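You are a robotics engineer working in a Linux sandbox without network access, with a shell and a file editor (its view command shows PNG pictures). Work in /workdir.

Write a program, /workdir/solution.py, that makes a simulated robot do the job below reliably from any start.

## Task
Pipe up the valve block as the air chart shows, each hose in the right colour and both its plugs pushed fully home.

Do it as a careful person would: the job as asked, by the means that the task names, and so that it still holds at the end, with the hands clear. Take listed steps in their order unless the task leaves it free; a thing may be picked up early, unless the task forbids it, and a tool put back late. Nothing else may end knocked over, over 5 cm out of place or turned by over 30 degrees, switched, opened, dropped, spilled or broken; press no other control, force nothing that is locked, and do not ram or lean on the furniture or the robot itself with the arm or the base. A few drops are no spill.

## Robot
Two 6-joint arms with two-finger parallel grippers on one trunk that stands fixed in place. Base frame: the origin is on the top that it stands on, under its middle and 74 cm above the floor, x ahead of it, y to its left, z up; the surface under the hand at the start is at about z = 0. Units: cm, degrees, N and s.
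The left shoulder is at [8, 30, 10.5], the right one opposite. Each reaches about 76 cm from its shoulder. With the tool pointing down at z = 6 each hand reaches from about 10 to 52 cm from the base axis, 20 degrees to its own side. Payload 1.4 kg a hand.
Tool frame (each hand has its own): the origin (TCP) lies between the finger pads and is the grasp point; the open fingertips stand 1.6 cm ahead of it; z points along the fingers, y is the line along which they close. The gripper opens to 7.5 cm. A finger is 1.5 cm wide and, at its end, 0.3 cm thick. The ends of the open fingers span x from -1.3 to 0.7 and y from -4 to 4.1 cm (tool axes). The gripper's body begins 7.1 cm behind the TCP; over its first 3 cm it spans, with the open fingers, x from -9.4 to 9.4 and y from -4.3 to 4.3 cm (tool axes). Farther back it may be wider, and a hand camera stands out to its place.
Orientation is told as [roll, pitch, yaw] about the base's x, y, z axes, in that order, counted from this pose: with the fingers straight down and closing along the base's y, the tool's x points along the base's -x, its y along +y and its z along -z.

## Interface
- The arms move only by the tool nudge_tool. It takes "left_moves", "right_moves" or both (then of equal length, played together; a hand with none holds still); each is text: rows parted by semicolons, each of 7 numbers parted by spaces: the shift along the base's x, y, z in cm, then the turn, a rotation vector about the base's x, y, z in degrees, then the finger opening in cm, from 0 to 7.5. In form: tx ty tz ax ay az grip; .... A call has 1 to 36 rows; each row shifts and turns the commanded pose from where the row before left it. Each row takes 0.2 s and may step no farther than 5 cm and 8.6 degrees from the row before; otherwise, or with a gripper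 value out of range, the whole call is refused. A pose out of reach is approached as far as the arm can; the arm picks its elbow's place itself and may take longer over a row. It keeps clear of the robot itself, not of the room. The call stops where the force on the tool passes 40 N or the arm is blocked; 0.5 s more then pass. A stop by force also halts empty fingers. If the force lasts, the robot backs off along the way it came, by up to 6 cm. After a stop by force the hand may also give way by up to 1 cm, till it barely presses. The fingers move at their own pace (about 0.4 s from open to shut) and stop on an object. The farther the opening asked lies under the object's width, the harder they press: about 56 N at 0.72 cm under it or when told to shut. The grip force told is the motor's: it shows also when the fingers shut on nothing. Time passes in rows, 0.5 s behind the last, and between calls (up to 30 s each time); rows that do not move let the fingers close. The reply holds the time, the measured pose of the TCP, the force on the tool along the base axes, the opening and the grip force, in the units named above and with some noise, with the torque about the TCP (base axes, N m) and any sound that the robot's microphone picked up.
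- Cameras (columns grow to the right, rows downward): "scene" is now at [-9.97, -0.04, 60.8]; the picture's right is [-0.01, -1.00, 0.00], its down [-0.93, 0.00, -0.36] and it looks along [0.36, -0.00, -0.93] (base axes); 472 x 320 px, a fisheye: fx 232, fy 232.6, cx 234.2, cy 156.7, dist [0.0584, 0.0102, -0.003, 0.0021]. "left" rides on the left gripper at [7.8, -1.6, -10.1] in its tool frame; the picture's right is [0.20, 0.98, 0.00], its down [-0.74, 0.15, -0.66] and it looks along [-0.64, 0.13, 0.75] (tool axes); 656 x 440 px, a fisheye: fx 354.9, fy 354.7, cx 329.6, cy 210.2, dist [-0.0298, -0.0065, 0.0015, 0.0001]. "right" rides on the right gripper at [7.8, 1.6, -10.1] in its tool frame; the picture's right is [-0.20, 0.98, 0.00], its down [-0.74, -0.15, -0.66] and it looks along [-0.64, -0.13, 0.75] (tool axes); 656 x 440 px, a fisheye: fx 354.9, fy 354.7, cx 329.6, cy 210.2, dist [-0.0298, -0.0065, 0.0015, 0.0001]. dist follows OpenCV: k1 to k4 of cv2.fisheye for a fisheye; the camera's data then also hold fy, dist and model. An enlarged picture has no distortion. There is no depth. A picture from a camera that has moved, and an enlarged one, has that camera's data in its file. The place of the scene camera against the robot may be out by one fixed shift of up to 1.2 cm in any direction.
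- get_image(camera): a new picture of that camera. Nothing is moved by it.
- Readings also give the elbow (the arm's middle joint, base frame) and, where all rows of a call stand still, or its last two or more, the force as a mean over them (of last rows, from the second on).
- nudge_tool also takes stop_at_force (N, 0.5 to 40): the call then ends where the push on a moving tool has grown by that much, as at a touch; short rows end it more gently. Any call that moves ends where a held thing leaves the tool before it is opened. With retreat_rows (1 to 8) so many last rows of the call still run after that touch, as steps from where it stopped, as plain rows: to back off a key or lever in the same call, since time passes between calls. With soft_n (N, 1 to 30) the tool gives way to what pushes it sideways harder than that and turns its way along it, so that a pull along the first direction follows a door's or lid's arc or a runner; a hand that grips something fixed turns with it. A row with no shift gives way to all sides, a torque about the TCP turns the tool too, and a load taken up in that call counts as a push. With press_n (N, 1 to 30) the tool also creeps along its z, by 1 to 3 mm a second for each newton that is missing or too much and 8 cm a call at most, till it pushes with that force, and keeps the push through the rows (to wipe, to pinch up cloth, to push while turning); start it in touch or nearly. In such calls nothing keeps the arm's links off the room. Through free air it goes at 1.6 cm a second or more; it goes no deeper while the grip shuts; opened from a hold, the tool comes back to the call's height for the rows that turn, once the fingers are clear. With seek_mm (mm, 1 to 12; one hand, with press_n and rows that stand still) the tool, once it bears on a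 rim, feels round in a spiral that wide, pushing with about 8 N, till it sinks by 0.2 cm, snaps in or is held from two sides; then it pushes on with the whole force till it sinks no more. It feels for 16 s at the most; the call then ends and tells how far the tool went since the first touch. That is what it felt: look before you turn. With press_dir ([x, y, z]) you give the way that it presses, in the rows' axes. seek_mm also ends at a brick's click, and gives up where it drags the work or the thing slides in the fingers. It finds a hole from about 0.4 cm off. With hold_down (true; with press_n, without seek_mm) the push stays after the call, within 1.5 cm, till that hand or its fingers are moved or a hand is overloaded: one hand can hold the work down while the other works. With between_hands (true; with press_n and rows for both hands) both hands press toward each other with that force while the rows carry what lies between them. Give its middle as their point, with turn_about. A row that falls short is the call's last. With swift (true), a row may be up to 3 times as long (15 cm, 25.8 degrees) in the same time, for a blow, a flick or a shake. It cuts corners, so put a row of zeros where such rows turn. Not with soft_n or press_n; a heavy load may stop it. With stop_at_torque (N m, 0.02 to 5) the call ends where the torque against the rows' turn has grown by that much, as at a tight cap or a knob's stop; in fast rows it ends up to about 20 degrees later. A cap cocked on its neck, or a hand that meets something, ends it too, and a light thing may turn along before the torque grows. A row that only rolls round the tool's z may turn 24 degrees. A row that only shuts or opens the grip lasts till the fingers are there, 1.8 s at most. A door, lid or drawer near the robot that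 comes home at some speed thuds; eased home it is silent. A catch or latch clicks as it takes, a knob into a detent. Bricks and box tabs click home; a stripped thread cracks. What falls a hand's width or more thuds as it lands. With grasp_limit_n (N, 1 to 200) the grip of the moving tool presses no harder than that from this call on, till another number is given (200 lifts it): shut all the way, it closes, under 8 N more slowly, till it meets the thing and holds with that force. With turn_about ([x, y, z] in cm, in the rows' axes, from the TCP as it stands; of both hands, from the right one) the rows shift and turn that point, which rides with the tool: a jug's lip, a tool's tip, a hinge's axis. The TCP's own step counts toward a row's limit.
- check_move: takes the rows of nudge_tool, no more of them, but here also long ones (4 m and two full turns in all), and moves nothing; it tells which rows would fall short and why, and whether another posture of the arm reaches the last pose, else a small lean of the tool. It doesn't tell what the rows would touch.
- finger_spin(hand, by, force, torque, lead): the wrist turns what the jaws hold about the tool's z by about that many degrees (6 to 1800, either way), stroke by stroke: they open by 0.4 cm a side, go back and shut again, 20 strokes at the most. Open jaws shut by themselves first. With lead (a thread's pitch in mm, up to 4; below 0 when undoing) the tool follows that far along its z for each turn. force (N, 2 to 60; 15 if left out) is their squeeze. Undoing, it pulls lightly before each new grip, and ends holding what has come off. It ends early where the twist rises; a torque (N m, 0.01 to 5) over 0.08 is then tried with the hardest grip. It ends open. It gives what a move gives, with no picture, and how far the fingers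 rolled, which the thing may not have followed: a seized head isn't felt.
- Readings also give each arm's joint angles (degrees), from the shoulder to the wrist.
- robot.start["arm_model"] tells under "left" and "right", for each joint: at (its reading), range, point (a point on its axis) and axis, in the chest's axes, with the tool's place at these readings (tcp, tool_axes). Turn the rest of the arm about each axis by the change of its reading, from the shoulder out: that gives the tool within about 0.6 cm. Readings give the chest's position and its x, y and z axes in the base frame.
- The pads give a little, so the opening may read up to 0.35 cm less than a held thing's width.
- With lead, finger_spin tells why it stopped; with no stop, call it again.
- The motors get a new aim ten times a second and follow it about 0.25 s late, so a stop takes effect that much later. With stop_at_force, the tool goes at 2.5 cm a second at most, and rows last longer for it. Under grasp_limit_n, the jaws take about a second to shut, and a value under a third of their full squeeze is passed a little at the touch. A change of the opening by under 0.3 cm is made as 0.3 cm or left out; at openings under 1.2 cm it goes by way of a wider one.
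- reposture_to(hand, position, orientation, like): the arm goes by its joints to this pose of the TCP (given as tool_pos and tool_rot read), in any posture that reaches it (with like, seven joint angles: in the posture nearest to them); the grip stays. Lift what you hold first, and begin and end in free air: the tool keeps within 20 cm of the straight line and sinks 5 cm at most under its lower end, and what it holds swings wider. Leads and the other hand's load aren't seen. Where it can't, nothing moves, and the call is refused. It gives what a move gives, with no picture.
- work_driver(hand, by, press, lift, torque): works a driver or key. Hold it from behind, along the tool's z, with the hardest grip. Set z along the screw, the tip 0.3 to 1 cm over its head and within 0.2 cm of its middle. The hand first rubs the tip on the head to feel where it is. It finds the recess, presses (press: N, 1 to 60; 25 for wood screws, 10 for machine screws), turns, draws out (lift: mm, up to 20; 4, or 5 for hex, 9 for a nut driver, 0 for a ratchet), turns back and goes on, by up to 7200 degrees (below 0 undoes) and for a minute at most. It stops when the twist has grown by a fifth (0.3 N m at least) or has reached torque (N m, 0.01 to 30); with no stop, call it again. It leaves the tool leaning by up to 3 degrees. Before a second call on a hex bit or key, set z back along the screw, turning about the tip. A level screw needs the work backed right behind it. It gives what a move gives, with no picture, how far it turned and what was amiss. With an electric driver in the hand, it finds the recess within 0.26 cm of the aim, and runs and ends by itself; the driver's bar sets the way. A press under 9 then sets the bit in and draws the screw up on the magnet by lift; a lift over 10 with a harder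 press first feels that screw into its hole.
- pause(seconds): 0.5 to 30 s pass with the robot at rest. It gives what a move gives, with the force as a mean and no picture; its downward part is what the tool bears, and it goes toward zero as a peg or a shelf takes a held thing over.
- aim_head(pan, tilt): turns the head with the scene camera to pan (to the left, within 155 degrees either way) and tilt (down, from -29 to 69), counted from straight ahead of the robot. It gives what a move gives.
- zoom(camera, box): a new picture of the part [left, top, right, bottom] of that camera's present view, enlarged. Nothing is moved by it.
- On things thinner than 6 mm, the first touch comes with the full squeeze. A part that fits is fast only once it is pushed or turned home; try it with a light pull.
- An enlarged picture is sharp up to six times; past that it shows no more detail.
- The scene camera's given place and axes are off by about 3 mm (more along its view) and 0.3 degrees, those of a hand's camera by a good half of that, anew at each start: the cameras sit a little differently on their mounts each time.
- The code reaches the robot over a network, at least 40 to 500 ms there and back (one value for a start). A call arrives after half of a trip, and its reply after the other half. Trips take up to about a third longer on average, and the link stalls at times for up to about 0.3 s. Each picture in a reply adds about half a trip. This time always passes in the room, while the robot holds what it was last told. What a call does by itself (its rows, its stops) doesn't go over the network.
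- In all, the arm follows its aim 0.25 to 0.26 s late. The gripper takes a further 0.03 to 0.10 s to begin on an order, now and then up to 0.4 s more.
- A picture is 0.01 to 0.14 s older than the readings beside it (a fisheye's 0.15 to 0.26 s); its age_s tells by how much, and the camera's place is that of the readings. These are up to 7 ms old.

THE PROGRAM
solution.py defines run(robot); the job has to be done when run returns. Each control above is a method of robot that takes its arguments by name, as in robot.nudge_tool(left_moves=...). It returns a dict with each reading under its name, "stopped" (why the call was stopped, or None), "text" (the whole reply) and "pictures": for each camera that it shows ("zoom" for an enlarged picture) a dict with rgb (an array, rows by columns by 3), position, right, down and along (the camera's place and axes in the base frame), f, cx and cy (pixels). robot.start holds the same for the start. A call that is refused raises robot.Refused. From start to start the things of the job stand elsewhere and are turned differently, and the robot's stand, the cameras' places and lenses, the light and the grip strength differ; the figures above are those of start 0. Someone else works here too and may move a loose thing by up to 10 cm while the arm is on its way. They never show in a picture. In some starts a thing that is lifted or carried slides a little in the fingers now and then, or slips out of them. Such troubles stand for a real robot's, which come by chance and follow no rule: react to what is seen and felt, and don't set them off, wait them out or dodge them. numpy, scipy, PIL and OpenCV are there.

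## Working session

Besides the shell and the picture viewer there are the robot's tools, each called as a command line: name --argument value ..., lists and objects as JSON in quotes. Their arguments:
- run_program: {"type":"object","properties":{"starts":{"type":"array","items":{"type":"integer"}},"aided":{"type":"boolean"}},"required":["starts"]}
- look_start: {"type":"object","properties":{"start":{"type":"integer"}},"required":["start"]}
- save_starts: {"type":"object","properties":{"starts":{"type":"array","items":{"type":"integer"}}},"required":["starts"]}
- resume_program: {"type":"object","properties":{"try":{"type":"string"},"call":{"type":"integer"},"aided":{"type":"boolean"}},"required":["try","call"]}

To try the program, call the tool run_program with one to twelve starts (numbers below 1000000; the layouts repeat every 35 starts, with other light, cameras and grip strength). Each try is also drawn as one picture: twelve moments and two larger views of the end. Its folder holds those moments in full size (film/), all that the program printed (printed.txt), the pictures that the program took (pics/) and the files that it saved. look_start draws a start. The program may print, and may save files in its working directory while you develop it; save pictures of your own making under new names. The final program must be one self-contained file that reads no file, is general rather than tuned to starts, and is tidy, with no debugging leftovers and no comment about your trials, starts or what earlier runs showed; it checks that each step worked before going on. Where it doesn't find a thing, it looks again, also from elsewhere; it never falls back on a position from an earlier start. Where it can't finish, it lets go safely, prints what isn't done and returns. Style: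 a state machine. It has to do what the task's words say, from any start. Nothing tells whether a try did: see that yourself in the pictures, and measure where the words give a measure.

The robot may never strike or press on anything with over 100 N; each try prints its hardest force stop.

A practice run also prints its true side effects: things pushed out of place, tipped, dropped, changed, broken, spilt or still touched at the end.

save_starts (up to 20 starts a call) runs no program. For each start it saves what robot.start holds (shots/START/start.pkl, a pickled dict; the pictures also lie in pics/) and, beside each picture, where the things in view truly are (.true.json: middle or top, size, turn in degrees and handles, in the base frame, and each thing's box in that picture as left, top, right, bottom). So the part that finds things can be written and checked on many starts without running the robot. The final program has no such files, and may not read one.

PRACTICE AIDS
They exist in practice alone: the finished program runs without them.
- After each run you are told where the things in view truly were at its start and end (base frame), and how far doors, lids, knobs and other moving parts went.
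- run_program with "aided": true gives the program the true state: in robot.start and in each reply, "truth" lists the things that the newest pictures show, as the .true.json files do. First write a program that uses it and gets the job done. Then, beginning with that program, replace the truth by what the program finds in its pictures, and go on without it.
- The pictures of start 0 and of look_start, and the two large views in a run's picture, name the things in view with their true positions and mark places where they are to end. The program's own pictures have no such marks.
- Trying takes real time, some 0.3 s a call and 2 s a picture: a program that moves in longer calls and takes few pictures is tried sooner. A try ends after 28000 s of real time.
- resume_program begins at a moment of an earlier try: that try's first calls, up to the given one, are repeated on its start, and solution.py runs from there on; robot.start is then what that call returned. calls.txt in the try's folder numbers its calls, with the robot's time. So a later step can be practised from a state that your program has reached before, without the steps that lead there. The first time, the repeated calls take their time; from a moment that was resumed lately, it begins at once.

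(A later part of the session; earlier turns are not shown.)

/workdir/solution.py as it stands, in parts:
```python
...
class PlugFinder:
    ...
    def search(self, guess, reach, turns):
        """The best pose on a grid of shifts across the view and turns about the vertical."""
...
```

View /workdir/pics/m.png

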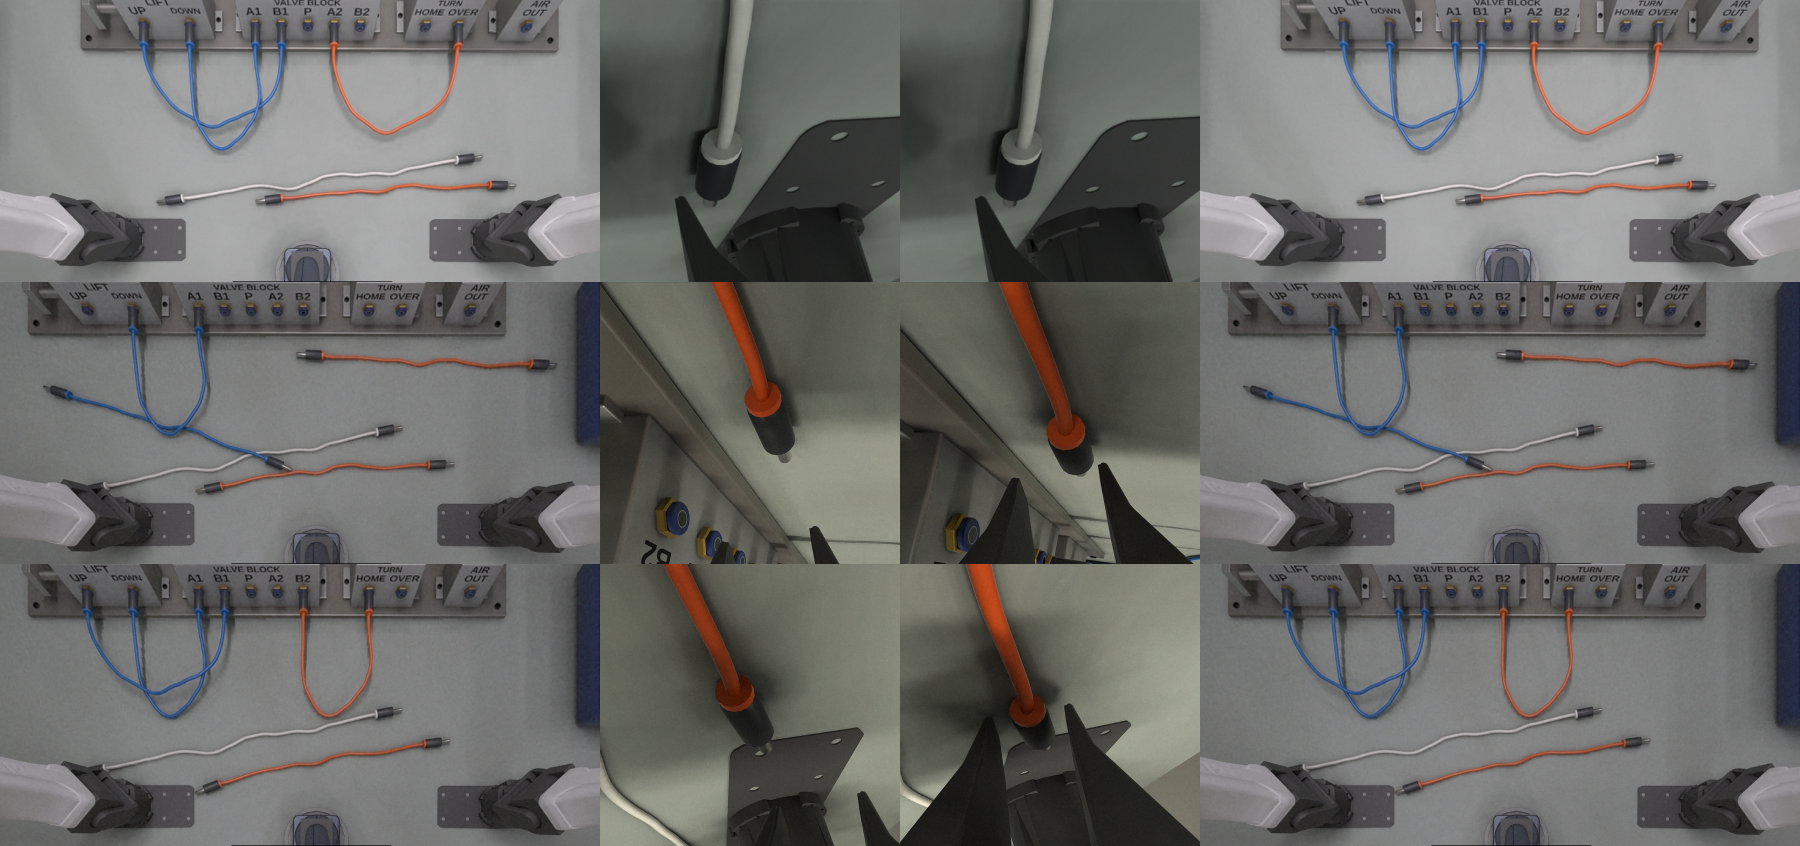

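```bash
cd /workdir; python - <<'E'
import ast,re
src=open('solution.py').read(); t=ast.parse(src)
docs=[ast.get_docstring(n) for n in ast.walk(t) if isinstance(n,(ast.FunctionDef,ast.ClassDef,ast.Module)) and ast.get_docstring(n)]
print(len(docs),'docstrings; suspicious:',[d for d in docs if re.search(r'\b(trial|tries|practice|earlier run|start \d|debug|truth|tuned)\b',d,re.I)])
print(sorted({(n.module if isinstance(n,ast.ImportFrom) else n.names[0].name) for n in ast.walk(t) if isinstance(n,(ast.Import,ast.ImportFrom))}))
print([l.strip() for l in src.splitlines() if re.search(r'\b(open|imread|imwrite|load|save|sleep|print)\(',l)])
E
cmp solution.py runs/033_start34/solution.py && echo "identical to the tested file"
```

```text
114 docstrings; suspicious: []
['collections', 'cv2', 'dataclasses', 'heapq', 'itertools', 'numpy', 'operator', 'scipy', 'scipy.optimize', 'scipy.spatial.transform']
['print("All hoses are fitted.")', 'print(f"Stopping, as {reason}. Not done: {missing}.")']
identical to the tested file
```

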